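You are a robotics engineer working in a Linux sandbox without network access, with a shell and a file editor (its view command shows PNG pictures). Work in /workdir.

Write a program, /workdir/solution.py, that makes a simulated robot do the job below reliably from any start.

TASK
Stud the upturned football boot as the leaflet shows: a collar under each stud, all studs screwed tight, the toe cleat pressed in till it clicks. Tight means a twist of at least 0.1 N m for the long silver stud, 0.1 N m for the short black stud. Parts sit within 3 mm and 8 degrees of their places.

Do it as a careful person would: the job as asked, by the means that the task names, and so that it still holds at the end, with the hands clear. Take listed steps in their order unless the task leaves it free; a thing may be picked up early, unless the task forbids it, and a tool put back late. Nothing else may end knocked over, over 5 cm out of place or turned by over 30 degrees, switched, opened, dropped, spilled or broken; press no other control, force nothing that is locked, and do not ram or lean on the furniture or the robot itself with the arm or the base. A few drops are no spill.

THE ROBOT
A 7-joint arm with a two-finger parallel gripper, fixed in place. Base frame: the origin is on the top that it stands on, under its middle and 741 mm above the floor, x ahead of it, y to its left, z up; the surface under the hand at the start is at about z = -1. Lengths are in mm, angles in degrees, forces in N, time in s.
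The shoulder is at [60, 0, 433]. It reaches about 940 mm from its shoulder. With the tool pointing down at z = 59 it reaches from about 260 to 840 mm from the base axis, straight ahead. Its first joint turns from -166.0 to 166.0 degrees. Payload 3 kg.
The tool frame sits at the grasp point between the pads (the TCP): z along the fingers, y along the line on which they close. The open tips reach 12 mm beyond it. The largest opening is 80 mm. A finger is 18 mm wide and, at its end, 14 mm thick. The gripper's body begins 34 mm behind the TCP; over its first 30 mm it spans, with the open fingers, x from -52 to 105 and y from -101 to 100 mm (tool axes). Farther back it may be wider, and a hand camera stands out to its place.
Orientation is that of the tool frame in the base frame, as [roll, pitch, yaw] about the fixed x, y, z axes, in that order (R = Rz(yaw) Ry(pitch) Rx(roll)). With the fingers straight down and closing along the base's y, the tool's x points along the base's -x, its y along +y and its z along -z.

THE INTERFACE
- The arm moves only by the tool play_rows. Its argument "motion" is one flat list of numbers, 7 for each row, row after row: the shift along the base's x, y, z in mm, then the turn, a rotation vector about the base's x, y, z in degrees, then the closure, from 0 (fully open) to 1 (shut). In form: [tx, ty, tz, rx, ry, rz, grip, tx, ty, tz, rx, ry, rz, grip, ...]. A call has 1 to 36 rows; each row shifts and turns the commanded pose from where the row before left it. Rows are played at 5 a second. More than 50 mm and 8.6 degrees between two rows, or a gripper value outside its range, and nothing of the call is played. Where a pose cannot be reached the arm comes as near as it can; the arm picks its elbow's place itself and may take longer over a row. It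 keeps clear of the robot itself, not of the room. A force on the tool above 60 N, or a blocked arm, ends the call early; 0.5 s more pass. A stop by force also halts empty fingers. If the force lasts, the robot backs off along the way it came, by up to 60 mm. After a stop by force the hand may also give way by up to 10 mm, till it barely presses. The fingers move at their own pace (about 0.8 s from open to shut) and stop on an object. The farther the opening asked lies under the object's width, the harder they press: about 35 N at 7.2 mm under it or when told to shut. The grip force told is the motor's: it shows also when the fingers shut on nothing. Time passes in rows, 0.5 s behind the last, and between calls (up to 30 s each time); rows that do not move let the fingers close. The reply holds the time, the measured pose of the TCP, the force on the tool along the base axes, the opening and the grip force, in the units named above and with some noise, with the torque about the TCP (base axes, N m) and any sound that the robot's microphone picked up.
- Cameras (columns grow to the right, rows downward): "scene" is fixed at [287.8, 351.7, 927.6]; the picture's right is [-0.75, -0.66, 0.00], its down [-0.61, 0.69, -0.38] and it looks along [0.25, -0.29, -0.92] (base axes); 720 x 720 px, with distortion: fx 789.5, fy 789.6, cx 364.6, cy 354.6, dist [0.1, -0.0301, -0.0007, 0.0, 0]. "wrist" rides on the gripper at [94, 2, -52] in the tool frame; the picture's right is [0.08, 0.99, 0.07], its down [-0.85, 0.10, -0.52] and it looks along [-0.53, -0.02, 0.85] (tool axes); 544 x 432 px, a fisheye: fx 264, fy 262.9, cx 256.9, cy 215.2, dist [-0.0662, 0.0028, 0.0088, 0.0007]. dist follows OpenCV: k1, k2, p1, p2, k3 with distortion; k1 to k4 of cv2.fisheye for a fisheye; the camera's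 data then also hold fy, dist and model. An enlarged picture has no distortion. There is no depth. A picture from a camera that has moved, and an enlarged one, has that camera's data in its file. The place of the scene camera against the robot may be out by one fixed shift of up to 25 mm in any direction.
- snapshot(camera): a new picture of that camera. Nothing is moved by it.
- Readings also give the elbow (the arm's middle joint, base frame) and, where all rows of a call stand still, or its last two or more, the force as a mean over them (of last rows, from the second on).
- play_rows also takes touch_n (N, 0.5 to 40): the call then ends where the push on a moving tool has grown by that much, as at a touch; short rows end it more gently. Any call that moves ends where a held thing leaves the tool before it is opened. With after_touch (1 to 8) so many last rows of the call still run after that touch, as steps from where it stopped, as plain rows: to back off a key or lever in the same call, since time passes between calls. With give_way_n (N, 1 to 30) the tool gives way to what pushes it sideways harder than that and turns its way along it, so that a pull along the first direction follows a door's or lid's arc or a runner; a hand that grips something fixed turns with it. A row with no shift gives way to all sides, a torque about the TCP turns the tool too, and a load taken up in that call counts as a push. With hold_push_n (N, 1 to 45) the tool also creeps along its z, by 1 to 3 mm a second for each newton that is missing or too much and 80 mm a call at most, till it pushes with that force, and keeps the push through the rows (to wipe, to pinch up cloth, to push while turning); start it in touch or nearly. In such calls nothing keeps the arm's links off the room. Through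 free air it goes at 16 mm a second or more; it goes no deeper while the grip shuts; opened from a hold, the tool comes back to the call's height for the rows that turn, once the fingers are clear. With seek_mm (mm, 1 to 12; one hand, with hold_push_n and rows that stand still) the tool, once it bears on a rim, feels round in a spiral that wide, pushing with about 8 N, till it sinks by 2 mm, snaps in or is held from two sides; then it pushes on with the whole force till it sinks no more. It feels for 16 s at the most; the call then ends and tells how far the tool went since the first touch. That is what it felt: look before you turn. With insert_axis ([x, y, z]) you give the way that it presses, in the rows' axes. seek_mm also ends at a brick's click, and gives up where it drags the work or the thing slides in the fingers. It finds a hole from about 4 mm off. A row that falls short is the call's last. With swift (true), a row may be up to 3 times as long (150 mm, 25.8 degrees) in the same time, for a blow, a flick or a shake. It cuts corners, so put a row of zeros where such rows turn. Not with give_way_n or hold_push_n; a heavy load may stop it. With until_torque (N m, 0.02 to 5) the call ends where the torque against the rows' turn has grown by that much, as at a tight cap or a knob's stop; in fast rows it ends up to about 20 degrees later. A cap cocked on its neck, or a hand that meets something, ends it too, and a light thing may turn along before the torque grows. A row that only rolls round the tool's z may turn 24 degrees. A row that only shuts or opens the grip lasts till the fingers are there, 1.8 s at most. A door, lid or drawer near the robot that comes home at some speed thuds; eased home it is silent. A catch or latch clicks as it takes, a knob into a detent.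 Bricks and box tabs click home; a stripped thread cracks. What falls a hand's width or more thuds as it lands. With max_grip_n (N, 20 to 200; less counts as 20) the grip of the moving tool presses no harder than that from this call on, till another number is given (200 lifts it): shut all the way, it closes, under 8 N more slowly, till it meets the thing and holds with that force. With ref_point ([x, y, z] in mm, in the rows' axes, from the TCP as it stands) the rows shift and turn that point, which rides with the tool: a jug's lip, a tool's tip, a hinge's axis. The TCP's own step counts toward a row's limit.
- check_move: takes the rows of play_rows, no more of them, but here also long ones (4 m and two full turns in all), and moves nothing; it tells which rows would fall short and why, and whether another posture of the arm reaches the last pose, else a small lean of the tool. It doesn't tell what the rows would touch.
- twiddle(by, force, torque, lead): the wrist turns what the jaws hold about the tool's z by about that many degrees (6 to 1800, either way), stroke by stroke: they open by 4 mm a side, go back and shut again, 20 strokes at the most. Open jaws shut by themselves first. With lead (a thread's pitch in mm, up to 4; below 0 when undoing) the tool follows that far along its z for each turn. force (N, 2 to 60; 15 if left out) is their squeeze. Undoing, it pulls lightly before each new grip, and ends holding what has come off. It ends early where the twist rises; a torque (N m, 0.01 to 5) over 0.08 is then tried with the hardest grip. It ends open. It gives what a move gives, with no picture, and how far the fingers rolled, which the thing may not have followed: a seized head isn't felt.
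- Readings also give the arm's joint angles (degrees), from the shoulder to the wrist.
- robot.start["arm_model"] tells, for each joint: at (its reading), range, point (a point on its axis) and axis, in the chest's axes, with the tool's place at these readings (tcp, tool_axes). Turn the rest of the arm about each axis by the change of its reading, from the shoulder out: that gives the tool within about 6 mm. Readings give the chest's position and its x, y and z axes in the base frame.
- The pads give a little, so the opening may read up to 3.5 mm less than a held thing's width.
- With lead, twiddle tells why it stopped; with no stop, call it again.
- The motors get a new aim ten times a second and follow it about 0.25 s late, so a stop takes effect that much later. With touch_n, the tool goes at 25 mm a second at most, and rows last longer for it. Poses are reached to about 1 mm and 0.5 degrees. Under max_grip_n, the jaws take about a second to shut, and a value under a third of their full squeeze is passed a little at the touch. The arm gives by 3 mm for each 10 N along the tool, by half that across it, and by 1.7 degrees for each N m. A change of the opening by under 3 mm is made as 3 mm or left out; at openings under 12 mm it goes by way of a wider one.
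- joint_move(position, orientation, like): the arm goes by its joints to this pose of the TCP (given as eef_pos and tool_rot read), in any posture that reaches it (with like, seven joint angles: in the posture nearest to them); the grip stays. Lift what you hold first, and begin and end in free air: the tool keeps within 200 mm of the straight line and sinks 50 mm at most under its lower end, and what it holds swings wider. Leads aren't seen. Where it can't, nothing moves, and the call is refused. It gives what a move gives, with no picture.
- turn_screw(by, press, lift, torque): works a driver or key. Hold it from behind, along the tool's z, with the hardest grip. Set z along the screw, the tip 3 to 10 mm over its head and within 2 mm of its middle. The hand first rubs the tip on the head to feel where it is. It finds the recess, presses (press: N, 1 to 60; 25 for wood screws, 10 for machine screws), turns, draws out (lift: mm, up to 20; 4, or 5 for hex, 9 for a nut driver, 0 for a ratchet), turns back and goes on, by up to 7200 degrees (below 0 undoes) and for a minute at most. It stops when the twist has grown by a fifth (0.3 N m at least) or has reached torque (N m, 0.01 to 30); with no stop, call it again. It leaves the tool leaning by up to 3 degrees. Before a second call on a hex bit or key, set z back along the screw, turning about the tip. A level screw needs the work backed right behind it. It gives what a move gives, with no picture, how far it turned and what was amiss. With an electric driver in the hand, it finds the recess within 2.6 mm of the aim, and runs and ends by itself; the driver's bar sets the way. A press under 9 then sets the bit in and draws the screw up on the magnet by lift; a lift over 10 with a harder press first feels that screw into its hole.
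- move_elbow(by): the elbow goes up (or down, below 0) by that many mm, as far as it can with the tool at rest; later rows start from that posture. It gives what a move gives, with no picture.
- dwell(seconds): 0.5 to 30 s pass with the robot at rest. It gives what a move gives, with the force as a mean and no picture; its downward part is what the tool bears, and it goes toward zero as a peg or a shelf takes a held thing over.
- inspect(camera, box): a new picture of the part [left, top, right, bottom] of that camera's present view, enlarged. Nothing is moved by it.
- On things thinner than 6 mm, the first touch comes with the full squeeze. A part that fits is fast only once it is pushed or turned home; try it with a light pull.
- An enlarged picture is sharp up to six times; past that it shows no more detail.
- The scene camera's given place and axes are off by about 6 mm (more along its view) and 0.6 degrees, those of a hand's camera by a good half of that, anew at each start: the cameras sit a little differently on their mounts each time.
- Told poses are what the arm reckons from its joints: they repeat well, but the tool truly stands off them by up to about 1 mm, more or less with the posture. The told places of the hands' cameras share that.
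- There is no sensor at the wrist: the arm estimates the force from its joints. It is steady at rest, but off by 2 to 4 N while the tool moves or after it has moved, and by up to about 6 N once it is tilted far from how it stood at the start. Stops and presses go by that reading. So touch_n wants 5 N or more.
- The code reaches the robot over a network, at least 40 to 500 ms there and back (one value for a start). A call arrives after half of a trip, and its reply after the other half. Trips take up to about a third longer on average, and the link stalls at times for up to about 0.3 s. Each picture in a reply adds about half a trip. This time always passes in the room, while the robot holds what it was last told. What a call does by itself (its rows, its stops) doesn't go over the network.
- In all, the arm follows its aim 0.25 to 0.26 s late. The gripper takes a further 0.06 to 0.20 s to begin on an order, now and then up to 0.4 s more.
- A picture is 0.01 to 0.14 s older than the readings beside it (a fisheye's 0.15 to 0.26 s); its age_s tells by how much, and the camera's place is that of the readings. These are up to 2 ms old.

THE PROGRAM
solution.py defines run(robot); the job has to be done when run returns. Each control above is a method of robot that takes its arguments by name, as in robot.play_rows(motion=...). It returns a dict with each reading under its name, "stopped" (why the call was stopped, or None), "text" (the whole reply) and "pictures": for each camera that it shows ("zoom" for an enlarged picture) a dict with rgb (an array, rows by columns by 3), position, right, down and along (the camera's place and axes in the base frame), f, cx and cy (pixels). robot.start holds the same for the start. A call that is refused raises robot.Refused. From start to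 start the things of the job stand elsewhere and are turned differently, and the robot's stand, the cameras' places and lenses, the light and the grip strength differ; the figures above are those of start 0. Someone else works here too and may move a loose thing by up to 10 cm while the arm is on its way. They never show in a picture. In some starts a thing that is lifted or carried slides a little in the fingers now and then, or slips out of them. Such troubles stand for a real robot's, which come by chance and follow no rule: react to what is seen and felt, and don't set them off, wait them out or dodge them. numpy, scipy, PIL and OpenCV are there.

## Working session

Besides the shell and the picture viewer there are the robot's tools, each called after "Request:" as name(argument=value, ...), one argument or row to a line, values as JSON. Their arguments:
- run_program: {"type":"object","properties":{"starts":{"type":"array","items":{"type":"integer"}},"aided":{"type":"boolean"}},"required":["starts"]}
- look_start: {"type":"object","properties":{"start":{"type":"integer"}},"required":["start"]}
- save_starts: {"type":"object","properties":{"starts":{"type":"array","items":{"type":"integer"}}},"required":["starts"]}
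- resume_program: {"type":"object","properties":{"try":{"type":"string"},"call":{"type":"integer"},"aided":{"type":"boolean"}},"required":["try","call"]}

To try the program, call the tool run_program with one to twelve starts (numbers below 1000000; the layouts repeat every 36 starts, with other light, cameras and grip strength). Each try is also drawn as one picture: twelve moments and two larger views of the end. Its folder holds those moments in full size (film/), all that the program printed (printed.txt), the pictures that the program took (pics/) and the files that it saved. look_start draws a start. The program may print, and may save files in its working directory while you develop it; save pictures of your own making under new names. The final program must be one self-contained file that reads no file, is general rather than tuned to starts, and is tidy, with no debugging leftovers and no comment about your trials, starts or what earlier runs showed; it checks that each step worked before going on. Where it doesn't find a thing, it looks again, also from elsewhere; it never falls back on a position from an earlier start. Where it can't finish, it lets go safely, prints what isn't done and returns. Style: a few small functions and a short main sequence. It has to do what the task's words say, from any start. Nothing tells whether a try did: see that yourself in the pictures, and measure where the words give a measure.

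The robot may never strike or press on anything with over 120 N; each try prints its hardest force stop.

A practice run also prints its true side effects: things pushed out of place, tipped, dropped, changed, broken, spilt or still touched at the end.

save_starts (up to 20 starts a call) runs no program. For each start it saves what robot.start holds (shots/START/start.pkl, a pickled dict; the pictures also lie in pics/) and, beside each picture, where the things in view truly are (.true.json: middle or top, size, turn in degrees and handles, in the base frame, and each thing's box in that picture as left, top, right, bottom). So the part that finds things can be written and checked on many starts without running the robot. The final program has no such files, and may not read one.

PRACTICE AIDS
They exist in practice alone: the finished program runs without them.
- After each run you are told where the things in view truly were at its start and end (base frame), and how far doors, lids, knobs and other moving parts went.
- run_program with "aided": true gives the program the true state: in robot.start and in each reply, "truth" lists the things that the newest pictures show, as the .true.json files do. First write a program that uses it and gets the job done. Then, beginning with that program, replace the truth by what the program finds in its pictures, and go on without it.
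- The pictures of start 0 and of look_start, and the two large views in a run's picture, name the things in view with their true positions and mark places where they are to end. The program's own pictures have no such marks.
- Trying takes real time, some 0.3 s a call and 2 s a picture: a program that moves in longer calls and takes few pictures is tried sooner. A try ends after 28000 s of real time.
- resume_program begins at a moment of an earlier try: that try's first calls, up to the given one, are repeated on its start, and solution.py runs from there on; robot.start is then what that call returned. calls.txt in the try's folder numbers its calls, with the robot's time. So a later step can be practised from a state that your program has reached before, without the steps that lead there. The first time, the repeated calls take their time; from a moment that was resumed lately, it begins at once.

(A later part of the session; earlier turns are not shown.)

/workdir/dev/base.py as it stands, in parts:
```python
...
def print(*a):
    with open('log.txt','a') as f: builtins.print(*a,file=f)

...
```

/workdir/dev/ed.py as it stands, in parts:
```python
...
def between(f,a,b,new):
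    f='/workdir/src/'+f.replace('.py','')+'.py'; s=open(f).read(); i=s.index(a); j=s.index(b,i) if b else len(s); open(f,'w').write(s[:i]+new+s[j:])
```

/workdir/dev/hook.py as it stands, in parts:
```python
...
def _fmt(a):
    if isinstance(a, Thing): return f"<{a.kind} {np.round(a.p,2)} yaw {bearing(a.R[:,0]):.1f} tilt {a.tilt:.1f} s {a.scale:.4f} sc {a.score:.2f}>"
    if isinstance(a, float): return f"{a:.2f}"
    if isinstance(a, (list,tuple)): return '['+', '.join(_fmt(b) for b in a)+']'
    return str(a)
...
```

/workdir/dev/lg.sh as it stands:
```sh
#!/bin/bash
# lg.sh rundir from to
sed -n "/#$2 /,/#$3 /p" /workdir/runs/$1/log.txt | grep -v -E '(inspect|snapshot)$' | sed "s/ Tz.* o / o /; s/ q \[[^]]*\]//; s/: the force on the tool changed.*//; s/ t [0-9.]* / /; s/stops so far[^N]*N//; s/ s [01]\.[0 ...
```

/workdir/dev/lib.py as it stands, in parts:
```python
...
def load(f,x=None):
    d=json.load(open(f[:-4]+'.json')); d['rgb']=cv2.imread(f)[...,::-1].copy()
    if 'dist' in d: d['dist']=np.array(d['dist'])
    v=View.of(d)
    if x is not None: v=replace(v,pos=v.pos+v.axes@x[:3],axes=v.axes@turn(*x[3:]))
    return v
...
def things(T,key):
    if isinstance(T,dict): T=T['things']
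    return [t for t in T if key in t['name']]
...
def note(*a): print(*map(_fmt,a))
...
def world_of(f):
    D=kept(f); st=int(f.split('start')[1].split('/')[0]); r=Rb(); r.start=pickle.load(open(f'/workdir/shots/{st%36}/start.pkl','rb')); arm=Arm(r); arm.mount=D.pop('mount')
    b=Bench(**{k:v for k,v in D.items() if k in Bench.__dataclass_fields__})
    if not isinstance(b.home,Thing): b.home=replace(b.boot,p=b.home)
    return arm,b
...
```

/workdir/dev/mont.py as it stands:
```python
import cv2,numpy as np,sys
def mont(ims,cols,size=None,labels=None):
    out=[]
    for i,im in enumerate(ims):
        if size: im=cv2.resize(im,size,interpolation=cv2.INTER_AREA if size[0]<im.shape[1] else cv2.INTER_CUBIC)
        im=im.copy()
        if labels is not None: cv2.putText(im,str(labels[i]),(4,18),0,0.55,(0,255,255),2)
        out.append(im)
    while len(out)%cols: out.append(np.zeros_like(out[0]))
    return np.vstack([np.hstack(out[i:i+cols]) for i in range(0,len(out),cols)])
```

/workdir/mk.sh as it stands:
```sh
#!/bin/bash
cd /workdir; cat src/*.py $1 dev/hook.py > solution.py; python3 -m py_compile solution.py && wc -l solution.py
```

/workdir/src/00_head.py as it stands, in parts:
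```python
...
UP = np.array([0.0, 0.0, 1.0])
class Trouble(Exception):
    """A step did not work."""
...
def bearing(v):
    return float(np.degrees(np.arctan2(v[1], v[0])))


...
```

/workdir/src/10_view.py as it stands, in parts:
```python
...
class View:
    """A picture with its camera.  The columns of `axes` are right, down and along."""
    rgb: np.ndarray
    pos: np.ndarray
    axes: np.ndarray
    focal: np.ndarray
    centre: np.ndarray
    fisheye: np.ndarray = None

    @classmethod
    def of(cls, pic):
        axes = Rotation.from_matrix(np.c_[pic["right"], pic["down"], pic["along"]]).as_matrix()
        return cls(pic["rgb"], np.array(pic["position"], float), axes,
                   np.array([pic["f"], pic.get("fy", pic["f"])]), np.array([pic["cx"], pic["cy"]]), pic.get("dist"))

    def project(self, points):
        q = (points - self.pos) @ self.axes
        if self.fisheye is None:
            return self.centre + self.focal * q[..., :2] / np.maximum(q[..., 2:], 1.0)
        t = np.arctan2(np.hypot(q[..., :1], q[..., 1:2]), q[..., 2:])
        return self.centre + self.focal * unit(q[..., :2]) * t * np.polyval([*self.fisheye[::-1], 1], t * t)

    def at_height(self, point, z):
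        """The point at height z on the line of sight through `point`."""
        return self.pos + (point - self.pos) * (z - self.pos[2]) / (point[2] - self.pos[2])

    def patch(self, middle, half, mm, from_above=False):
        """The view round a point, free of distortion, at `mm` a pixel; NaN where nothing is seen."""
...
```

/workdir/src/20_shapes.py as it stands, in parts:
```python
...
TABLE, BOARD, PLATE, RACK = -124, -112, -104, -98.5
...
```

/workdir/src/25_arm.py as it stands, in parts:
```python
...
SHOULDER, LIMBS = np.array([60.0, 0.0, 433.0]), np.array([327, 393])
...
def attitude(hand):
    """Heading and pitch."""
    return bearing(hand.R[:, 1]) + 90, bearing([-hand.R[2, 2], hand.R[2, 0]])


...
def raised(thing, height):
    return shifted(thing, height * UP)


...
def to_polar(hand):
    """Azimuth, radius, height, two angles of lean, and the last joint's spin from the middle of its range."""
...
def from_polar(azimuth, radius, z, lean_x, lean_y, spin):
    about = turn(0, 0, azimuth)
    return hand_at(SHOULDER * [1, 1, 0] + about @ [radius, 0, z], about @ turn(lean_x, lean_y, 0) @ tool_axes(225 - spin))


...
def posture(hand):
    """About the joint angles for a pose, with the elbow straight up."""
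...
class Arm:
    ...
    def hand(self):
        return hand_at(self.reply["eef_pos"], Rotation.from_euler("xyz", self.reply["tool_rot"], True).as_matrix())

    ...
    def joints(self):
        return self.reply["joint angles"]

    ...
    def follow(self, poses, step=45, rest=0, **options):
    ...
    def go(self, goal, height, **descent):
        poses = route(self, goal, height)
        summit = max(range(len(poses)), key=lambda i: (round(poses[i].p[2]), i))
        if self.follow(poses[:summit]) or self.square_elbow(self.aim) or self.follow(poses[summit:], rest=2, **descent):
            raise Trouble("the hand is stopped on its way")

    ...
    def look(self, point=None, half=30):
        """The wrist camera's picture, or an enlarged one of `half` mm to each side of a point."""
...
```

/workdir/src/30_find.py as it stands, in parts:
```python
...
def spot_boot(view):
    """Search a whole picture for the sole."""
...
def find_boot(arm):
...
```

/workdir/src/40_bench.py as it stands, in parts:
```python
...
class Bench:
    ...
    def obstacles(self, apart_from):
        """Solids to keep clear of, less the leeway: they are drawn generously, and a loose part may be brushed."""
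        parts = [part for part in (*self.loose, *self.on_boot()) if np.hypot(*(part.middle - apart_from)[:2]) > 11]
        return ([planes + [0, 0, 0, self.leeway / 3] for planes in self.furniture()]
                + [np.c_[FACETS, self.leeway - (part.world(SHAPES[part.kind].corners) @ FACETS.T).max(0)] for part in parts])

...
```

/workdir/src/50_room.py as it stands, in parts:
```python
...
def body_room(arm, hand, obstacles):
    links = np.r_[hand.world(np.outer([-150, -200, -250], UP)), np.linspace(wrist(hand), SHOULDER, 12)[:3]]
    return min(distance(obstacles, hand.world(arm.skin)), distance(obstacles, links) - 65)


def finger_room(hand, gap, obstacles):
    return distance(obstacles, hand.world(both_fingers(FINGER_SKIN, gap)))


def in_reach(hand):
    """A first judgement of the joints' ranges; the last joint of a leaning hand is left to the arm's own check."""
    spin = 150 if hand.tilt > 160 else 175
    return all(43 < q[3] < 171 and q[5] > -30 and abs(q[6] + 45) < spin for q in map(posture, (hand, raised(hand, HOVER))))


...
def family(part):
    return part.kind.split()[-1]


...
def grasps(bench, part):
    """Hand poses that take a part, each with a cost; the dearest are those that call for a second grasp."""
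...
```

```bash
cd /workdir/dev && cat > e9.py <<'E'
from ed import *
between('10_view','    @classmethod\n    def of','    def project','''    @classmethod
    def of(cls, pic):
        axes = Rotation.from_matrix(np.c_[pic["right"], pic["down"], pic["along"]]).as_matrix()
        focal, centre = np.array([pic["f"], pic.get("fy", pic["f"])]), np.array([pic["cx"], pic["cy"]])
        view = cls(pic["rgb"], np.array(pic["position"], float), axes, focal, centre)
        if pic.get("model") != "radial":
            return replace(view, fisheye=pic.get("dist"))
        lens = np.vstack([np.c_[np.diag(focal), centre], UP])
        return replace(view, rgb=cv2.undistort(view.rgb, lens, np.array(pic["dist"], float)))

''')
E
cat ed.py; cd ..; cat src/40_bench.py src/50_room.py src/60_fetch.py
```

```text
def sub(f,a,b,n=1):
    f='/workdir/src/'+f.replace('.py','')+'.py'; s=open(f).read(); assert a in s,(f,a); open(f,'w').write(s.replace(a,b,n))
def between(f,a,b,new):
    f='/workdir/src/'+f.replace('.py','')+'.py'; s=open(f).read(); i=s.index(a); j=s.index(b,i) if b else len(s); open(f,'w').write(s[:i]+new+s[j:])


# ---------------------------------------------------------------- the bench and its loose parts

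ROBOT_FOOT = [grid((-170, 147), (-116, 216), (55, 102)), lathe((95, 100), (85, 520), sides=12, x=SHOULDER[0])]
LEAFLET = np.array([(x, y, z) for x in (-210, 210) for y, z in ((0, 0), (0, 3), (151, 265), (193, 0))])
WALL = grid((-1500, 1500), (170, 900), (0, 1500))
TINTS = {"blue collar": (-0.2, 0.5, -0.4), "orange collar": (0.72, -0.6, -0.5), "black stud": (0.1, -0.05, -0.9),
         "silver stud": (0.12, -0.05, -0.2), "cleat": (0, 0, 0.1)}


@dataclass
class Bench:
    """What is known of the things on the table."""
    boot: Thing
    board: Thing
    leaflet: Thing
    white: np.ndarray
    home: Thing
    loose: tuple = ()
    laid_at: tuple = ()
    done: int = 0
    surveys: int = 0
    leeway: float = 0.0
    board_follows: bool = False

    def due(self):
        """The next part, in its place."""
        return seat(self.boot, *STEPS[self.done])

    def due_in_reach(self):
        return radius_of(self.due().p) > 288

    def on_boot(self):
        return landmarks(self.boot)[:6] + [seat(self.boot, *step) for step in STEPS[:self.done]]

    def needed(self):
        return collections.Counter(kind for kind, _ in STEPS[self.done:])

    def forget(self, point):
        self.loose = [part for part in self.loose if np.linalg.norm(part.middle - point) > 12]

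    def enter(self, part):
        self.forget(part.middle)
        self.loose.append(part)

    def carries(self, part):
        return self.board.local(part.middle)[2] > BOARD

    def on_sole(self, part):
        return part.middle[2] > self.boot.p[2]

    def boot_has_room(self):
        """Whether the stand is on the board and clear of loose parts, and the board clear of the leaflet."""
        return (all(outside(self.floors()[4][0], part.p) > 14 for part in self.loose)
                and np.all(np.abs(self.board.local(self.boot.p)[:2] + [15, 0]) < [38, 65])
                and self.leaflet.local(self.board.world(TRAYS[0] * [0.75, 1, 1]))[:, 1].max() < -2)

    def floors(self):
        """Solids that a part may lie on, from the table up, each with the height of its top."""
        solids = [self.board.world(grid((-2000, 2000), (-2000, 2000), (2 * TABLE, TABLE))),
                  *map(self.board.world, TRAYS), self.boot.world(grid((-136, 136), (-65, 65), (BOARD, PLATE))),
                  self.boot.world(np.r_[SOLE, SOLE + PLATE * UP])]
        return [(planes_of(solid), solid[:, 2].max()) for solid in solids]

    def furniture(self):
        solids = [*ROBOT_FOOT, self.leaflet.world(LEAFLET), self.leaflet.world(WALL)]
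        return [planes for planes, _ in self.floors()] + list(map(planes_of, solids))

    def obstacles(self, apart_from):
        """Solids to keep clear of, less the leeway: they are drawn generously, and a loose part may be brushed."""
        parts = [part for part in (*self.loose, *self.on_boot()) if np.hypot(*(part.middle - apart_from)[:2]) > 11]
        return ([planes + [0, 0, 0, self.leeway / 3] for planes in self.furniture()]
                + [np.c_[FACETS, self.leeway - (part.world(SHAPES[part.kind].corners) @ FACETS.T).max(0)] for part in parts])

    def moved(self, shift, with_board):
        """The bench as it would be with the boot shifted."""
        along = shift * with_board
        return replace(self, boot=shifted(self.boot, shift), board=shifted(self.board, along),
                       loose=[shifted(part, along * self.carries(part)) for part in self.loose])


FACETS = np.r_[ring(1, 0, 12), [UP]]
CORE = ring(8, 4, 12)


def ground(floors, points):
    """The height of the highest floor under each point."""
    return np.max([np.where(outside(planes, points * [1, 1, 0] + (top - 1) * UP) < 0, top, -np.inf)
                   for planes, top in floors], axis=0)


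def stances(kind, at_slot):
    """The ways in which a part may lie or lean; only a slot holds a stud or the cleat upright."""
    if "collar" in kind:
        ways = [(0, 0), (180, 0), *grid((25, 52, 128), range(0, 360, 30))]
    else:
        ways = [*grid((58, 90), range(0, 360, 15)),
                *grid([0 if at_slot else 180], range(0, 60 if "stud" in kind else 180, 15))]
    return [turn(0, 0, yaw) @ turn(*tilt * axis) for tilt, yaw in ways for axis in np.eye(3)[:1 + (kind == "cleat")]]


def rolled(part):
    """A stud turned about its axis in all the ways that look different."""
    return [replace(part, R=part.R @ turn(0, 0, roll)) for roll in range(0, 60 if "stud" in part.kind else 1, 15)]


def foot(part, whole=False):
    """The height of a part's lowest point; shank and pins count only for the whole."""
    corners = SHAPES[part.kind].corners
    return part.world(corners[whole | (corners[:, 2] >= 0)])[:, 2].min()


def rest_on(view, part, level, whole=False):
    """Move a part along the line of sight until it rests on a level."""
    middle = view.at_height(part.middle, part.middle[2] + level - foot(part, whole))
    return replace(part, p=part.p + middle - part.middle)


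def below(level):
    return [np.array([[0, 0, 1, -level]])]


def plausible(bench, part, level):
    """Whether a fit rests on this level and is not a thing that belongs to the boot."""
    floors, fixed = bench.floors(), bench.on_boot()[6 * ("collar" in part.kind):]
    return (abs(ground(floors, part.middle + ring(4, 0, 8)) - level).min() < 1
            and distance([planes for planes, top in floors if top > level] or below(level), part.world(CORE)) > -1
            and all(np.linalg.norm(part.middle - other.middle) > 14 for other in fixed))


def examine(view, bench, kind, spot, reach):
    """The best fit of a part of this kind that rests near a spot."""
    mm = np.linalg.norm(spot - view.pos) / 1000
    at_slot = np.linalg.norm(bench.board.local(spot) - SLOTS, axis=1).min() < 24
    fits = []
    for level in set(ground(bench.floors(), spot + ring(12, 0, 8))):
        screens = below(level) + [planes for planes, top in bench.floors()[:4] if top > level]
        guesses = [rest_on(view, Thing(kind, spot - 4 * R[:, 2], R, bench.boot.scale), level)
                   for R in bench.board.R @ stances(kind, at_slot)]
        guesses = sum(map(rolled, match(view, guesses, reach, 0.25 + mm, screens[:1])[:16]), [])
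        for part in match(view, guesses, reach, 0.25 + mm, screens)[:6]:
            lean = 0 if part.tilt % 179 < 2 else 6
            part = rest_on(view, refine(view, part, freedom([2, 2, 0], [lean, lean, 8]), mm, screens), level)
            fits.append(replace(part, score=(part.score - 0.005 * lean) * (1 if plausible(bench, part, level) else 0.3)))
    return best(fits)


def tint(rgb, white):
    """Redness, blueness and lightness against a reference colour."""
    return np.log((rgb + 10.0) / (white + 10.0)) @ np.array([[1, 0, 0], [-1, -1, 0.4], [0, 1, 0]])


def colour_at(view, points, percentile=50):
    return np.percentile(sample(view.rgb, view.project(points)[None])[0], percentile, axis=0)


def recognise(view, bench, kinds, spot, reach):
    """The best fit among some kinds; which kind a stud is, its shape and its lightness tell together."""
    part = best(examine(view, bench, kind, spot, reach) for kind in kinds)
    if "stud" not in part.kind or part.score < 0.3:
        return part
    lightness = tint(colour_at(view, part.world(ring(4, 6)), 15), bench.white)[2]
    silver, black = (examine(view, bench, kind, part.middle, 6) for kind in ("silver stud", "black stud"))
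    return silver if silver.score + 2 * (lightness + 0.58) > black.score else black


def blobs(view, middle):
    """Spots of about a part's size that stand out in hue or lightness, each with its colour."""
    rgb = view.patch(middle, 200, 1, from_above=True).rgb
    difference = np.nan_to_num(tint(rgb, cv2.medianBlur(np.nan_to_num(rgb).astype(np.uint8), 45)))
    contrast = np.linalg.norm(difference, axis=2)
    strength = ndimage.gaussian_filter(contrast, 5) - ndimage.gaussian_filter(contrast, 12)
    peaks = (strength == ndimage.maximum_filter(strength, 11)) & (strength > 0.018)
    for v, u in np.argwhere(peaks & ndimage.minimum_filter(rgb[..., 0] >= 0, 21, mode="constant")):
        near = np.s_[v - 8:v + 9, u - 8:u + 9]
        yield middle + [u - 200, 200 - v, 0], np.median(rgb[near][contrast[near] >= np.median(contrast[near])], axis=0)


def parts_in(view, bench, middle):
    """The loose parts that a picture shows round a point."""
    floors, furniture = bench.floors(), bench.furniture()
    for point, rgb in blobs(view, middle):
        spots = np.array([view.at_height(point, top + 5) for _, top in floors])
        spot = spots[ground(floors, spots) > spots[:, 2] - 6][-1]
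        if (any(hidden_by(planes, spot[None] + 8 * UP, view.pos)[0] for planes in furniture)
                or any(np.linalg.norm(spot - part.p) < 16 for part in bench.on_boot()[6:])):
            continue
        latitude = min(0.3 + 0.12 * bench.surveys, 0.7)
        kinds = [kind for kind in bench.needed() if np.linalg.norm(tint(rgb, bench.white) - TINTS[kind]) < latitude]
        if kinds:
            yield recognise(view, bench, kinds, spot, 14)


def find_board(view, board):
    turned = [replace(board, R=turn(0, 0, yaw) @ board.R) for yaw in range(-10, 11, 2)]
    return best(refine(view, fit, freedom([3, 3, 0], [0, 0, 1]), 1.2) for fit in [board, *match(view, turned, 80, 2.5)[:3]])


def find_leaflet(view, board):
    guesses = [Thing("leaflet", board.world([0, 0, TABLE]) + board.R @ [x, y, 0], turn(0, 0, yaw) @ board.R, 1.0)
               for x, y, yaw in grid(range(-120, 121, 6), range(135, 220, 5), range(-8, 9, 2))]
    patch = view.patch(board.world([0, 200, TABLE]), 420, 3)
    field = patch.edge_field(1.2, 0.1)
    leaflet = max(guesses, key=lambda guess: agreement(field, *guess.edges(patch)[1:]))
    return refine(view, leaflet, freedom([3, 3, 0], [0, 0, 1]), 1.0)


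def find_bench(arm, boot):
    arm.go(lookout(boot.world([30, 130, BOARD])), 330)
    view = arm.look()
    board = find_board(view, replace(boot, kind="board"))
    return Bench(boot, board, find_leaflet(view, board), colour_at(view, boot.world(SOLE * 0.5)), boot)


def relocate_boot(arm, bench):
    for height, spin, reach in (130, 45, 40), (220, -45, 120), (220, 135, 160):
        travel(arm, bench, above(bench.boot.p + height * UP, 0, spin))
        seen = track_boot(arm.look(), bench.boot, reach, range(-reach // 3, reach // 3, 3))
        note('relocate', seen, bench.boot.local(seen.p))
        if seen.score > 0.5:
            bench.boot = refine(arm.look(seen.p, 160), seen, freedom([3, 3, 0], [0, 0, 2]), 0.5)
            return
    raise Trouble("the boot is nowhere to be seen")


def relocate_board(arm, bench):
    """Find the board anew; the parts that lie on it have gone along with it."""
    travel(arm, bench, lookout(bench.board.world([30, 130, BOARD])))
    old, view = bench.board, arm.look()
    new = best(find_board(view, replace(old, p=p)) for p in (old.p, bench.boot.p))
    note('board', new, old.local(new.p))
    if new.score > 0.35 and np.abs(new.world(TRAYS[0]) - old.world(TRAYS[0])).max() > 4:
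        bench.board, bench.board_follows = new, np.linalg.norm(new.p - old.p) > 10
        bench.loose = [replace(part, p=new.world(old.local(part.p)), R=new.R @ old.R.T @ part.R)
                       if bench.carries(part) else part for part in bench.loose]


def lookout(point, spin=45):
    """A pose from which the camera looks steeply down on a point."""
    radius = radius_of(point)
    lean = np.interp(radius, [550, 720], [25, 0]) * (spin == 45)
    return from_polar(np.clip(bearing(point - SHOULDER), -105, 105), np.clip(radius + 2 * lean, 330, 780), 330, 0, lean, spin)


def survey(arm, bench):
    """Look over the table, first where the parts are laid out, until all that are still needed are seen."""
    seen, spin = [], (45, 45, 135, -45)[bench.surveys % 4]
    bench.surveys += 1
    for i, (x, y) in enumerate([(30, 130), (210, 0), (-230, 100), (-280, -40), (0, -140), (0, 0), (300, -180), (330, 100),
                                (-450, 100), (-450, -180), (-150, -330), (150, -330), (480, -40)]):
        spot = bench.board.world([x, y, BOARD])
        with contextlib.suppress(Trouble):
            travel(arm, bench, lookout(spot, spin))
        seen += [part for part in parts_in(arm.look(spot, 175), bench, spot) if part.score > 0.45]
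        bench.loose = []
        for part in sorted(seen, key=lambda part: part.score):
            bench.enter(part)
        if i >= 3 and not bench.needed() - collections.Counter(part.kind for part in bench.loose):
            break
    note('survey', *(f"{p.kind} {p.score:.2f} t{p.tilt:.0f} {p.middle.round()};" for p in bench.loose)); keep('bench%d' % arm.robot.n, dict(bench.__dict__, mount=arm.mount))


# ---------------------------------------------------------------- room for the hand

def wires(corners, step):
    """Points along all the lines between some corners."""
    return np.vstack([np.linspace(a, b, int(np.linalg.norm(b - a) / step) + 2)
                      for a, b in itertools.combinations(corners, 2)])


FINGER = np.array([(x, y, z) for x in (-9, 9) for y, z in ((0, TIP), (14, TIP), (0, -34), (28, -34))])
FINGER_SKIN = wires(FINGER, 5)
PALM = [np.r_[grid((-22, 22), (-102, 102), [-34]), grid((-32, 32), (-102, 102), (-55, -103))],
        grid((-52, -30), (-16, 16), (-75, -34)), grid((-25, 25), (-95, 0), (-158, -103))]


def both_fingers(points, gap):
    return [(points + [0, gap / 2, 0]) * [1, side, 1] for side in (1, -1)]


def body_skin(lens):
    """Points on the gripper's body and camera, and on the camera's line of sight to the fingers."""
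    camera = lens.pos + grid((-17, 17), (-14, 14), (-30, 0)) @ lens.axes.T
    return np.vstack([wires(corners, 10) for corners in (*PALM, camera, np.outer([0.3, 1], lens.pos))])


def distance(obstacles, points):
    return min(outside(planes, points).min() for planes in obstacles)


def body_room(arm, hand, obstacles):
    links = np.r_[hand.world(np.outer([-150, -200, -250], UP)), np.linspace(wrist(hand), SHOULDER, 12)[:3]]
    return min(distance(obstacles, hand.world(arm.skin)), distance(obstacles, links) - 65)


def finger_room(hand, gap, obstacles):
    return distance(obstacles, hand.world(both_fingers(FINGER_SKIN, gap)))


def in_reach(hand):
    """A first judgement of the joints' ranges; the last joint of a leaning hand is left to the arm's own check."""
    spin = 150 if hand.tilt > 160 else 175
    return all(43 < q[3] < 171 and q[5] > -30 and abs(q[6] + 45) < spin for q in map(posture, (hand, raised(hand, HOVER))))


# ---------------------------------------------------------------- choosing a grasp

GRIP_HEIGHT = {"collar": 3.8, "stud": 6.0, "cleat": 8.0}
PITCHES, PLAY, PUSH_GAP = range(-65, 91, 5), 8, 30
PAD = grid(np.arange(-7, 7.1, 0.5), [0], np.arange(3, TIP, 0.1))


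def family(part):
    return part.kind.split()[-1]


def width(part, hand):
    """How wide a part is between the jaws."""
    return part.scale * np.ptp(SHAPES[part.kind].corners, axis=0)[np.abs(hand.R[:, 1] @ part.R).argmax()]


def slant(part, hand):
    """The pitch that the hand needs to hold this part upright."""
    axis = part.R[:, 2] @ hand.R
    return bearing([-axis[2], axis[0]])


def fit_to_place(part, hand):
    return -28 < slant(part, hand) < 48 and abs(part.R[:, 2] @ hand.R[:, 1]) < 0.5


def hand_on(part, R, side=0):
    """The hand, with axes R, whose pads (or one side of them) take a part most surely, and how slight that hold is."""
    final, pad = fit_to_place(part, hand_at(part.p, R)), PAD[side * PAD[:, 0] >= 5.5 * abs(side)]
    contact = part.world((GRIP_HEIGHT[family(part)] - 2 * (not final)) * UP)
    corners = contact + (np.array([[[-9, 0, TIP]], [[9, 0, TIP]]]) - pad) @ R.T
    free = corners[..., 2] - foot(part)
    if final:
        free = np.minimum(free, part.local(corners)[..., 2] + 3 * (family(part) == "stud"))
    slight = 1 / (TIP - pad[:, 2]) + 2 / (9 - abs(pad[:, 0])) + 100 * np.maximum(0.8 - free.min(0), 0)
    return hand_at(contact - R @ pad[slight.argmin()], R), slight.min()


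def grasp_headings(part, bench):
    """Headings at which the jaws may close on a part, each with a cost."""
    if part.kind == "cleat" and abs(part.R[2, 1]) < 0.3:
        return [(bearing(part.R[:, 1]) + side, 0) for side in (90, -90)]
    if 8 < part.tilt < 172:
        offs = (-8, 0, 8, 90) if abs(part.tilt - 90) < 12 else (-8, 0, 8)
        return [(bearing(part.R[:, 2]) + side + off, abs(off) / 20) for side, off in grid((0, 180), offs)]
    return [(bearing(bench.boot.R[:, 0]) + off, 0) for off in np.arange(0, 360, 7.5)]


def angle_between(a, b):
    return np.degrees(np.arccos(np.clip((np.sum(a.R * b.R) - 1) / 2, -1, 1)))


def reluctance(arm, hand):
    """A cost for turning the hand, for joints near their ends, and for poses like those that have failed."""
    failures = sum(np.linalg.norm(hand.p - other.p) < 15 and angle_between(hand, other) < 25 for other in arm.failed)
    q = posture(hand)
    strain = max(0, 60 - q[3]) / 15 + max(0, -10 - q[5]) / 50 + max(0, abs(q[6] + 45) - 100) / 100
    return np.interp(angle_between(hand, arm.aim), [4, 8, 180], [0, 0.3, 0.45]) + strain + 1.5 * failures


def cheapest(arm, options, obstacles):
    """The pose, among (cost, pose, opening) options, that costs least once the room round it is counted in."""
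    lowest, choice = np.inf, None
    for cost, hand, gap in sorted(((cost + reluctance(arm, hand), hand, gap) for cost, hand, gap in options),
                                  key=lambda option: option[0]):
        if cost < lowest and in_reach(hand) and finger_room(hand, gap, obstacles) > 0.3:
            room = body_room(arm, hand, obstacles)
            cost += max(0, 15 - room) / 15 + 0.4 * (finger_room(hand, gap + 6, obstacles) < 0.3)
            if room > 4 and cost < lowest and arm.reaches(hand):
                lowest, choice = cost, hand
    return choice


def grasps(bench, part):
    """Hand poses that take a part, each with a cost; the dearest are those that call for a second grasp."""
    sides = (0, 1, -1) if 8 < part.tilt < 172 else [0]
    for (heading, cost), pitch, side in itertools.product(grasp_headings(part, bench), PITCHES, sides):
        if part.tilt > 8 or fit_to_place(part, hand_at(part.p, tool_axes(heading, pitch))):
            hand, slight = hand_on(part, tool_axes(heading, pitch), side)
            askew = min(abs(slant(part, hand) - 10), 90)
            if not fit_to_place(part, hand):
                cost += 6 + np.interp(abs(slant(part, hand)), [90, 120, 150], [0, 1, 5]) * (family(part) == "collar")
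            if slight < 5:
                yield cost + slight + askew / 300 + abs(pitch) / 150, hand, width(part, hand) + PLAY


def plan_grasp(arm, bench, part, options=None):
    """The best hand pose for taking a part, or None where there is no room."""
    return cheapest(arm, options or grasps(bench, part), bench.obstacles(part.middle))


# ---------------------------------------------------------------- fetching a part

def travel(arm, bench, goal):
    """Go to a pose by the lowest clear route; where room is scarce, feel the way down."""
    furniture = bench.furniture()
    for height in range(195, 400, 30):
        if all(body_room(arm, hand, furniture[:-1]) > 20
               for hand in route(arm, goal, height) if hand.p[2] > height - 1):
            break
    room = min(body_room(arm, goal, furniture), finger_room(goal, max(arm.gap, arm.opening), furniture))
    arm.go(goal, height, **({"touch_n": 9} if room < 12 else {}))


def pusher(arm, bench, point, way, heading):
    """A hand that stands with both fingers beside a point, ready to push it along a way; None if there is no room."""
    across = unit(np.cross(UP, point - SHOULDER))
    options = [((lean + abs(pitch) + 3 * rise) / 10,
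                hand_at(point - 22 * way + rise * UP, turn(*lean * across) @ tool_axes(heading + side, pitch)), PUSH_GAP)
               for lean, pitch, side, rise in grid((0, 4, 9, 18), (0, 15, -15), (0, 180), (0, 4))]
    return cheapest(arm, options, bench.obstacles(point))


def push(arm, bench, hand, way, far):
    arm.gap = PUSH_GAP
    travel(arm, bench, raised(hand, 45))
    if arm.lower(hand) > 5:
        raise Trouble("the fingers do not get down to push")
    arm.follow([shifted(hand, (far + 15) * way)], step=3, touch_n=35)
    arm.follow([shifted(arm.aim, -8 * way)])
    bench.boot = shifted(bench.boot, far * way)
    relocate_boot(arm, bench)
    relocate_board(arm, bench)


def boot_push(arm, bench, goal):
    """The next push on the edge of the sole that slides the boot toward a place, if there is one."""
    for x, y, facing, most in (0, 43.5, 97, 60), (0, -40, -100, 30), (125, 0, 13, 45), (-125.5, 0, 180, 45):
        edge = bench.boot.world([x, y, 0])
        way = unit(bench.boot.p - edge)
        far = min((goal - bench.boot.p) @ way, most)
        hand = far > 9 and pusher(arm, bench, edge, way, bearing(bench.boot.R[:, 0]) + facing)
        if hand:
            return hand, way, far
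    return None


def board_push(arm, bench, shift):
    """The push on the cleat's block that shifts the whole board, if there is one."""
    edge = bench.board.world(SLOTS[-1] + [15, 0, 0]) + 2 * UP
    hand = pusher(arm, bench, edge, unit(shift), bearing(bench.board.R[:, 0]))
    return hand and (hand, unit(shift), np.linalg.norm(shift))


def rearrange(arm, bench, good):
    """Push the boot, or else the board, toward the nearest place that makes the bench good; tells whether it could."""
    places = bench.home.p + grid((-40, -20, 0, 15), (-70, -55, -42, -28, 0, 25, 42), [0]) @ bench.home.R.T
    shifts = sorted(places - bench.boot.p, key=lambda shift: np.abs(shift @ bench.boot.R) @ [2, 1, 0])
    pull = bench.home.p + 36 * bench.home.R @ unit(SLOTS[-1] * [1, 1, 0]) - bench.board.p
    for shift in [*shifts, pull]:
        moved = bench.moved(shift, shift is pull or bench.board_follows)
        if np.linalg.norm(shift) > 10 and moved.boot_has_room() and good(moved):
            plan = (boot_push(arm, bench, moved.boot.p) if shift is not pull
                    else board_push(arm, bench, shift) or boot_push(arm, bench, bench.home.p))
            if plan:
                note('make_room', shift @ bench.boot.R, shift is pull, bench.board_follows, good.__name__)
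                push(arm, bench, *plan)
                return True
    return False


def make_room(arm, bench, part):
    """Rearrange the bench a little so that the hand gets at a part, or else do with less room."""
    options = list(grasps(bench, part))

    def graspable(moved):
        along = (moved.board.p - bench.board.p) * bench.carries(part)
        return plan_grasp(arm, moved, shifted(part, along), [(cost, shifted(hand, along), gap) for cost, hand, gap in options])

    if rearrange(arm, bench, graspable):
        return
    if bench.leeway:
        bench.forget(part.middle)
        raise Trouble(f"there is no room to take the {part.kind}")
    note('make_room leeway')
    bench.leeway = 6.0


def bring_in_reach(arm, bench):
    """Slide the boot away from the robot if the next place is too near for an upright hand."""
    for _ in range(5):
        if bench.due_in_reach() or not rearrange(arm, bench, Bench.due_in_reach):
            return


def hovering(hand):
    """The pose over a grasp from which the camera sees the part."""
    heading, pitch = attitude(hand)
    return hand_at(hand.p + HOVER * UP, tool_axes(heading, pitch if pitch > -28 else 0))


def look_closely(arm, bench, part, reach=12):
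    bench.forget(part.middle)
    view = arm.look(part.middle, 33 + reach)
    seen = recognise(view, bench, [part.kind], part.middle, reach)
    note('seen', seen, bench.boot.local(seen.middle)); show(arm, 'seen', view, [seen], half=24)
    as_before = np.linalg.norm(seen.middle - part.middle) < 3 and seen.R[:, 2] @ part.R[:, 2] > 0.95
    if seen.score > (0.38 if as_before else 0.48):
        bench.enter(seen)
        if seen.kind == part.kind:
            return seen
    raise Trouble(f"the {part.kind} is not where it was")


def approach(arm, bench, part):
    """Come over a part and look at it closely; gives the part as seen and the hand that takes it, if any."""
    hand = plan_grasp(arm, bench, part)
    for _ in range(4):
        if hand is None:
            return part, None
        note('plan', part, 'heading', wrap(attitude(hand)[0] - bearing(bench.boot.R[:, 0])), 'pitch', attitude(hand)[1], 'slant', slant(part, hand), 'room', body_room(arm, hand, bench.obstacles(part.middle)))
        arm.gap = width(part, hand) + PLAY
        with arm.attempt(hand):
            travel(arm, bench, hovering(hand))
            part = look_closely(arm, bench, part)
        planned, hand = hand, plan_grasp(arm, bench, part)
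        if hand and angle_between(hand, planned) < 16 and np.linalg.norm(hand.p - planned.p) < 10:
            break
    return part, hand


def check_hold(arm):
    if not -5 < arm.opening - arm.span < 2:
        raise Trouble(f"the {arm.load.kind} is not held properly")


def let_go(arm):
    """Open the jaws and draw back; gives the part as it was left."""
    part, arm.load = arm.held, None
    arm.jaws(arm.span + PLAY)
    arm.lift(HOVER)
    arm.aim = arm.hand
    return part


def take(arm, bench, part, hand):
    with arm.attempt(hand):
        arm.span = width(part, hand)
        arm.gap = arm.span + PLAY
        if angle_between(hand, arm.aim) > 16:
            travel(arm, bench, raised(hand, HOVER))
        arm.follow([raised(hand, 22)])
        if arm.lower(hand) > 2.5:
            raise Trouble(f"the fingers do not get down round the {part.kind}")
        arm.jaws(0, 35 if part.kind == "cleat" else 20)
        arm.holds(part)
        try:
            check_hold(arm)
        except Trouble:
            let_go(arm)
            raise
        bench.forget(part.middle)
        arm.lift(HOVER)
        check_hold(arm)
        bench.laid_at = ()


def layings(arm, bench):
    """Hand poses that lay the held part on the sole, each with a cost.

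    A collar should come down the right way up; another part on its side, its head to the open side of the boot.
    """
    spots = bench.boot.world(LEDGES if family(arm.load) == "collar" else LEDGES[:1])
    side = bearing(bench.boot.R[:, 0]) - 90 - 15 * np.sign(bench.boot.local(SHOULDER)[0])
    for (rank, spot), heading, pitch in itertools.product(enumerate(spots), range(0, 360, 15), PITCHES):
        R = tool_axes(side + heading, pitch)
        part = replace(arm.load, R=R @ arm.load.R)
        part = shifted(part, spot - part.middle)
        hand = arm.bringing(part.p, R)
        lowest = min(foot(part, True), hand.world(FINGER)[:, 2].min() - 0.5)
        if family(part) == "collar":
            cost = np.interp(part.tilt, [0, 45, 60, 66, 120, 180], [0, 0.5, 1.5, 9, 9, 4])
        else:
            cost = abs(part.tilt - 90) / 60 + abs(wrap(bearing(part.R[:, 2]) - side)) / 30
        yield cost + rank + abs(pitch) / 100, raised(hand, spot[2] - lowest), arm.span + PLAY


def set_down(arm, bench):
    """Lay the held part on the sole, where the hand can come at it from the side."""
    hand = cheapest(arm, layings(arm, bench), bench.obstacles(bench.boot.world(WAIST)))
    if hand is None:
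        raise Trouble("there is no room on the sole")
    note('set_down', 'heading', wrap(attitude(hand)[0] - bearing(bench.boot.R[:, 0])), 'pitch', attitude(hand)[1], 'slant', slant(arm.held, arm.hand))
    arm.failed.append(hand)
    travel(arm, bench, raised(hand, 25))
    arm.lower(hand, 10)
    bench.laid_at = tuple(bench.boot.local(arm.held.middle)[:2])
    let_go(arm)


def look_on_sole(arm, bench, kind):
    """See how the part lies that was laid on the sole, if it has stayed there."""
    part = Thing(kind, bench.boot.world([*bench.laid_at, 2]), bench.boot.R, bench.boot.scale)
    for spin in (45, -45, 135):
        with contextlib.suppress(Trouble):
            travel(arm, bench, above(part.middle + 60 * UP, 0, spin))
            look_closely(arm, bench, part, 22)
            return
    bench.laid_at = ()


def choose(arm, bench, kind):
    """The part of a kind to take next: one on the sole, or else a well-seen one that the hand gets at."""
    if bench.laid_at and not any(map(bench.on_sole, bench.loose)):
        look_on_sole(arm, bench, kind)
    if not any(part.kind == kind for part in bench.loose):
        survey(arm, bench)
    parts = sorted((part for part in bench.loose if part.kind == kind), key=lambda part: -part.score)
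    if not parts:
        raise Trouble(f"no {kind} is to be seen")
    parts = list(filter(bench.on_sole, parts)) or parts
    return next((part for part in parts if plan_grasp(arm, bench, part)), parts[0])


def fetch(arm, bench, kind):
    """Get a part of this kind into the fingers in such a way that it can be fitted."""
    bring_in_reach(arm, bench)
    for _ in range(8):
        part, hand = approach(arm, bench, choose(arm, bench, kind))
        if hand is None:
            make_room(arm, bench, part)
            continue
        take(arm, bench, part, hand)
        if fit_to_place(part, hand) and (bench.due_in_reach() or bench.on_sole(part)):
            return
        set_down(arm, bench)
        bring_in_reach(arm, bench)
    raise Trouble(f"no good hold on the {kind} is found")
```

```bash
cd /workdir/dev && cat >> e9.py <<'E'
sub('30_find','middle = np.array([400.0, 0, -TABLE])','middle = view.at_height(view.pos + view.axes[:, 2], -TABLE)')
between('30_find','def find_boot','def track_boot','''def find_boot(arm):
    """Look with the hand camera, from over the place where the scene camera shows the boot, or else all round."""
    for azimuth in (15, 40, -10, 65, -35):
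        hint = spot_boot(View.of(arm.robot.snapshot(camera="scene")["pictures"]["scene"]))
        arm.go(from_polar(bearing(hint.p - SHOULDER) + azimuth / 8 if hint.score > 0.55 else azimuth,
                          470, 400, 0, 0, 45), 400)
        boot = spot_boot(arm.look())
        note('spot', hint, boot)
        if boot.score > 0.55:
            return boot
    raise Trouble("the boot is nowhere to be seen")


''')
between('25_arm','    def square_elbow','    def touch_down','''    def untwist(self, pose):
        """If the shoulder or the forearm has twisted far, take a plain posture in free air over a pose."""
        if (abs(self.joints[2]) > 35 or abs(self.joints[4]) > 120) and abs(to_polar(pose)[3]) < 8:
            clear, pose = (raised(hand, max(0, 250 - hand.p[2])) for hand in (self.aim, pose))
            for _ in range(8):
                with contextlib.suppress(Trouble):
                    self.follow([clear])
                if self.hand.p[2] > 205:
                    return self.repose(pose)

    def repose(self, pose):
        angles = Rotation.from_matrix(pose.R).as_euler("xyz", True)
        with contextlib.suppress(self.robot.Refused):
            self.reply = self.robot.joint_move(position=pose.p.tolist(), orientation=angles.tolist(),
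                                               like=posture(pose).tolist())
            self.aim = pose

''')
sub('25_arm','self.square_elbow','self.untwist')
sub('80_main','arm.square_elbow','arm.untwist')
sub('80_main','[family(place)], 2, arm','[family(place)], 3, arm')
E
python3 e9.py; cd ..; ./mk.sh; grep -h "q \[" runs/03[01]_*/log.txt | sed -E 's/.* q \[([^]]*)\].*/\1/' | awk -F, '{a=$5<0?-$5:$5; h[int(a/20)*20]++} END{for(k in h) print k,h[k]}' | sort -n | tr '\n' ';'; dev/lg.sh 031_start7 985 1032 220 | grep -v "check_move" | tail -50
```

```text
1547 solution.py
0 8279;20 1805;40 437;60 359;80 248;100 88;120 4;140 3;160 13;  #985 play2  [246.8,273.2,162.0] [-179.8,11.3,160.2] F [-1.3,-3.8,2.3] o 15.00
  #986 play1  [246.9,273.2,159.2] [-179.8,10.7,159.7] F [-2.0,-2.4,3.2] o 15.00
  #987 play21 {touch_n: 6} [246.8,273.6,154.1] [-179.8,10.7,159.7] F [-1.6,-3.3,3.4] o 15.00 stopped in row 7
offer black stud 0 before [ 0.01  0.21 18.51] after [ 0.24 -0.13 13.41] sunk 2.89
  #988 play13 {ref_point: [-2.084033538317925, 0.5218423840466357, -11.791614874562413]} [245.8,272.1,153.8] [-179.9,10.6,114.8] F [-4.9,-3.8,12.5] o 15.00
  #989 play5  [245.7,272.0,153.9] [179.9,10.7,114.9] F [0.4,0.8,-6.8] o 15.00
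catch 1.70 0.10
  #990 play2 {max_grip_n: 20} [245.8,272.0,153.9] [-180.0,10.7,114.8] F [-0.6,-2.3,2.8] o 26.20
  #991 play5  [245.9,272.3,185.8] [-180.0,10.7,114.8] F [-1.5,-3.0,2.2] o 26.20
===== screw_in black stud [26, -26.70, 0] 0
  #992 play26  [246.3,274.9,185.2] [178.5,-1.1,-78.7] F [-0.7,-2.5,1.6] o 26.20
  #993 play2  [245.3,275.0,208.3] [178.8,-1.1,-78.8] F [-1.0,-1.7,1.5] o 26.20 out of reach, approached as far as the arm can: row 1 (row 1: the arm would meet the robots body; short by 9.0 mm and 0.0 degrees)
  #994 join0 {position: [245.31885339305043, 274.21078171604717, 250.0], orientation: [178.55967408856029, -1.3198964341023087, -78.91182179149574], like: [55.94813861727948, -15.245778946465478, 0.0, 167.13004595614396,
  #995 play6  [245.1,274.2,173.5] [179.9,0.0,-78.9] F [-0.1,-1.6,1.7] o 26.20
  #996 play5 {touch_n: 6} [245.2,274.1,156.8] [179.8,0.0,-78.9] F [-1.3,-0.9,1.0] o 26.20
  #997 play4 {touch_n: 6} [245.3,274.0,152.7] [179.9,0.0,-78.9] F [-0.8,-2.3,2.0] o 26.20
  #998 play2 {max_grip_n: 20} [244.9,273.8,152.6] [179.8,0.0,-78.9] F [-1.0,-2.2,2.3] o 16.40
  #999 twid0 {by: 950, lead: 0.8, force: 30, torque: 0.2} [244.3,273.8,150.7] [-179.4,-0.1,-129.9] F [-2.0,-2.5,1.9] o 24.80 fingers rolled: 950.0 strokes: 7
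  #1000 play5  [244.5,274.1,180.5] [-179.4,-0.1,-129.9] F [-1.5,-2.5,0.9] o 24.80
  #1001 play10  [245.2,274.1,180.2] [178.5,-1.4,-78.7] F [-0.6,-2.7,2.3] o 24.80
  #1002 play5  [245.2,274.3,172.8] [179.8,-0.1,-78.9] F [-0.8,-2.0,0.4] o 24.80
  #1003 play5 {touch_n: 6} [244.9,273.9,156.5] [180.0,0.3,-78.9] F [-1.1,-2.8,2.4] o 24.80
  #1004 play4 {touch_n: 6} [245.1,274.2,153.4] [-179.9,0.3,-78.9] F [-1.4,-2.3,1.9] o 24.80
  #1005 play2 {max_grip_n: 20} [244.7,274.1,153.2] [-179.9,0.3,-78.9] F [-1.3,-2.2,1.7] o 15.00
  #1006 twid0 {by: 950, lead: 0.8, force: 30, torque: 0.2} [244.9,274.3,150.5] [-179.9,0.3,-140.2] F [-1.1,-3.1,2.0] o 24.80 fingers rolled: 836.0 strokes: 7 stopped: the twist at the wrist rose to the torque asked for
  #1007 play5  [244.6,273.9,180.5] [-179.9,0.3,-140.2] F [-1.5,-2.2,1.9] o 24.80
misplacement <black stud [244.55 274.37 137.64] yaw 9.6 tilt 0.0 sc 0.81> 0.61
===== fit_part black stud [76, -29.30, 0] 0
plan <black stud [262.3  -13.35  20.88] yaw -72.4 tilt 180.0 sc 0.46> heading 172.50 pitch 50.00 slant -130.00 room 10.42
  #1013 play28  [262.3,-17.1,195.0] [-158.3,-51.0,81.9] F [-0.8,-1.5,-0.9] o 24.80
  #1014 play8  [262.4,-16.8,53.0] [-179.8,-50.1,92.3] F [-1.1,-2.3,0.3] o 24.80
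seen <black stud [264.72  -9.82  17.36] yaw -45.2 tilt 90.6 sc 0.58> [ 290.58  -57.03 -103.41]
make_room leeway
TROUBLE there is no room to take the black stud
===== fit_part black stud [76, -29.30, 0] 1
  #1016 play35  [267.9,306.3,259.2] [179.9,-0.2,-124.3] F [-1.4,-2.0,1.3] o 24.80
  #1017 play3  [268.0,306.4,259.2] [179.9,-0.2,-124.3] F [-1.3,-2.0,1.3] o 24.80
relocate <boot [268.45 307.69 128.9 ] yaw -79.7 tilt 0.0 sc 0.56> [-1.03  0.    0.  ]
  #1020 play20  [416.9,243.5,330.3] [-179.7,-0.1,124.1] F [-1.1,-2.2,2.0] o 24.80
  #1021 play3  [416.9,243.6,330.4] [-179.7,0.0,124.2] F [-1.2,-2.3,1.9] o 24.80
  #1023 play11  [382.0,69.0,330.1] [-179.9,0.0,102.3] F [-1.4,-1.8,2.4] o 24.80
  #1024 play3  [383.1,68.8,330.2] [-179.9,0.0,102.4] F [-1.2,-1.8,2.7] o 24.80
  #1026 play21  [380.4,524.4,329.7] [179.8,0.2,148.3] F [-1.5,-2.5,1.2] o 24.80
  #1027 play3  [380.5,524.2,329.7] [179.8,0.2,148.3] F [-1.5,-2.6,1.2] o 24.80
  #1029 play8  [228.8,575.5,329.7] [179.9,0.1,163.6] F [-1.5,-1.8,1.8] o 24.80
  #1030 play3  [229.1,575.5,329.7] [179.9,0.1,163.6] F [-1.5,-1.8,1.8] o 24.80
survey cleat 0.49 t54 [339.  95.  30.]; black stud 0.58 t91 [263. -12.  17.]; cleat 0.96 t0 [181. 500.  27.];
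TROUBLE there is no room to take the black stud
===== fit_part black stud [76, -29.30, 0] 2
  #1032 play18  [268.5,306.7,330.6] [-179.8,0.2,-124.2] F [-0.4,-2.3,1.3] o 24.80
```

View /workdir/runs/031_start7/film.png

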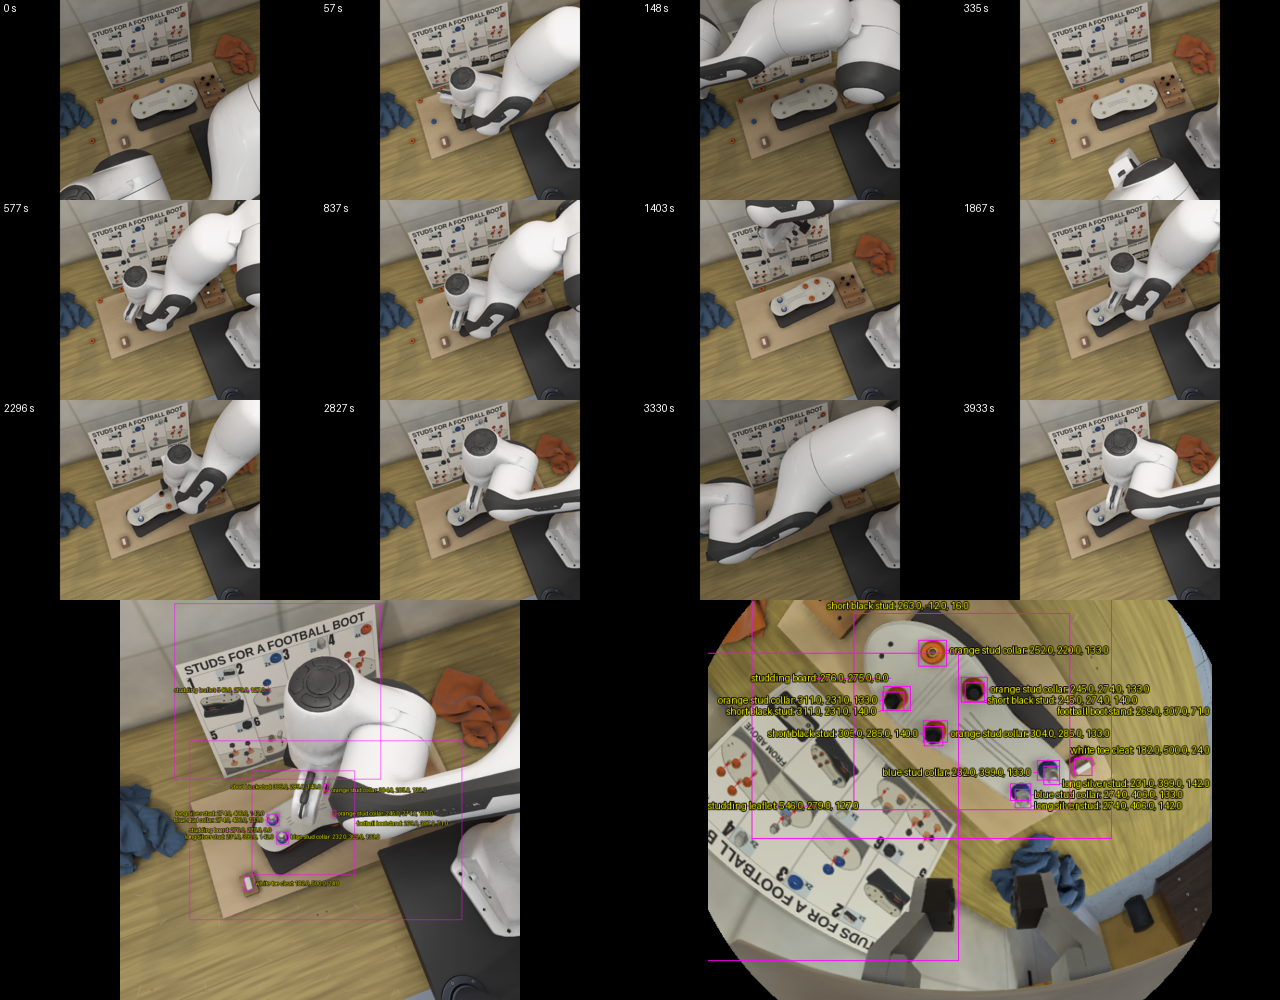

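```bash
cd /workdir/dev && cat > t7.py <<'E'
from lib import *
for s in (7,43,79):
    T=json.load(open(glob.glob(f'/workdir/shots/{s}/pics/*scene.true.json')[0]))
    print(s,[(t['name'][:12],np.round(t.get('middle_mm',t.get('middle',0))).tolist()) for t in things(T,' stud') if 'collar' not in t['name']] )
print(things(T,'black')[0])
f=sorted(glob.glob('/workdir/runs/031_start7/bench10*.pkl'))[0]; print(f)
arm,b=world_of(f)
print([ _fmt(p) for p in b.loose])
p=[p for p in b.loose if 'stud' in p.kind][0]
ob=b.obstacles(p.middle)
rows=[]
for c,h,g in grasps(b,p):
    rows.append((in_reach(h),round(c,1),np.round(attitude(h)),round(finger_room(h,g,ob),1),round(body_room(arm,h,ob),1),posture(h).round(),posture(raised(h,30))[3].round()))
for r in rows[::3]: print(*r)
E
python3 t7.py | cut -c1-400 | head -90; grep -h "^survey" ../runs/031_start7/log.txt | cut -c1-700 | head -5
```

```text
7 [('long silver ', 0), ('long silver ', 0), ('short black ', 0), ('short black ', 0), ('short black ', 0), ('short black ', 0)]
43 [('long silver ', 0), ('long silver ', 0), ('short black ', 0), ('short black ', 0), ('short black ', 0), ('short black ', 0)]
79 [('long silver ', 0), ('long silver ', 0), ('short black ', 0), ('short black ', 0), ('short black ', 0), ('short black ', 0)]
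{'name': 'short black stud', 'centre': [311.0, 47.0, 31.0], 'size': [18.0, 16.0, 21.0], 'yaw': -132.0, 'tilt': 90, 'foot_top_z': [19.0, 42.0], 'box': [449, 279, 462, 293]}
/workdir/runs/031_start7/bench1031.pkl
survey silver stud 0.51 t92 [314. -20.  17.]; black stud 0.58 t86 [262. -14.  17.]; silver stud 0.58 t85 [270.  63.  32.]; black stud 0.61 t0 [337.  12.  27.]; black stud 0.66 t89 [344.  60.  32.]; orange collar 0.91 t0 [405. 556.  12.]; orange collar 0.94 t0 [370. 391.  12.]; blue collar 0.94 t0 [408. 245.  12.]; orange collar 0.96 t180 [433. 444.  -0.]; orange collar 0.96 t0 [238. 638.  -1.]; cleat 0.96 t0 [182. 500.  27.]; blue collar 0.97 t180 [288. 522.  12.];
survey black stud 0.46 t180 [262. -13.  17.]; silver stud 0.49 t91 [314. -21.  17.]; black stud 0.51 t64 [311.  47.  33.]; silver stud 0.56 t85 [270.  63.  32.]; black stud 0.58 t87 [346.  60.  32.]; black stud 0.61 t0 [339.  11.  27.]; blue collar 0.92 t0 [408. 245.  12.]; orange collar 0.93 t0 [405. 556.  12.]; orange collar 0.95 t180 [370. 391.  12.]; orange collar 0.96 t180 [432. 444.  -0.]; orange collar 0.96 t0 [237. 638.  -1.]; cleat 0.97 t0 [182. 500.  27.]; blue collar 0.97 t0 [289. 522.  12.];
survey cleat 0.49 t54 [339.  95.  30.]; black stud 0.58 t91 [263. -12.  17.]; cleat 0.96 t0 [181. 500.  27.];
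survey cleat 0.46 t61 [472. 675.   9.]; black stud 0.57 t86 [263. -13.  17.]; cleat 0.85 t0 [182. 500.  27.];
survey cleat 0.49 t0 [343.  96.  27.]; black stud 0.54 t180 [262. -14.  17.]; cleat 0.96 t0 [182. 500.  27.];Traceback (most recent call last):
  File "/workdir/dev/t7.py", line 8, in <module>
    print([ _fmt(p) for p in b.loose])
            ^^^^
NameError: name '_fmt' is not defined
```

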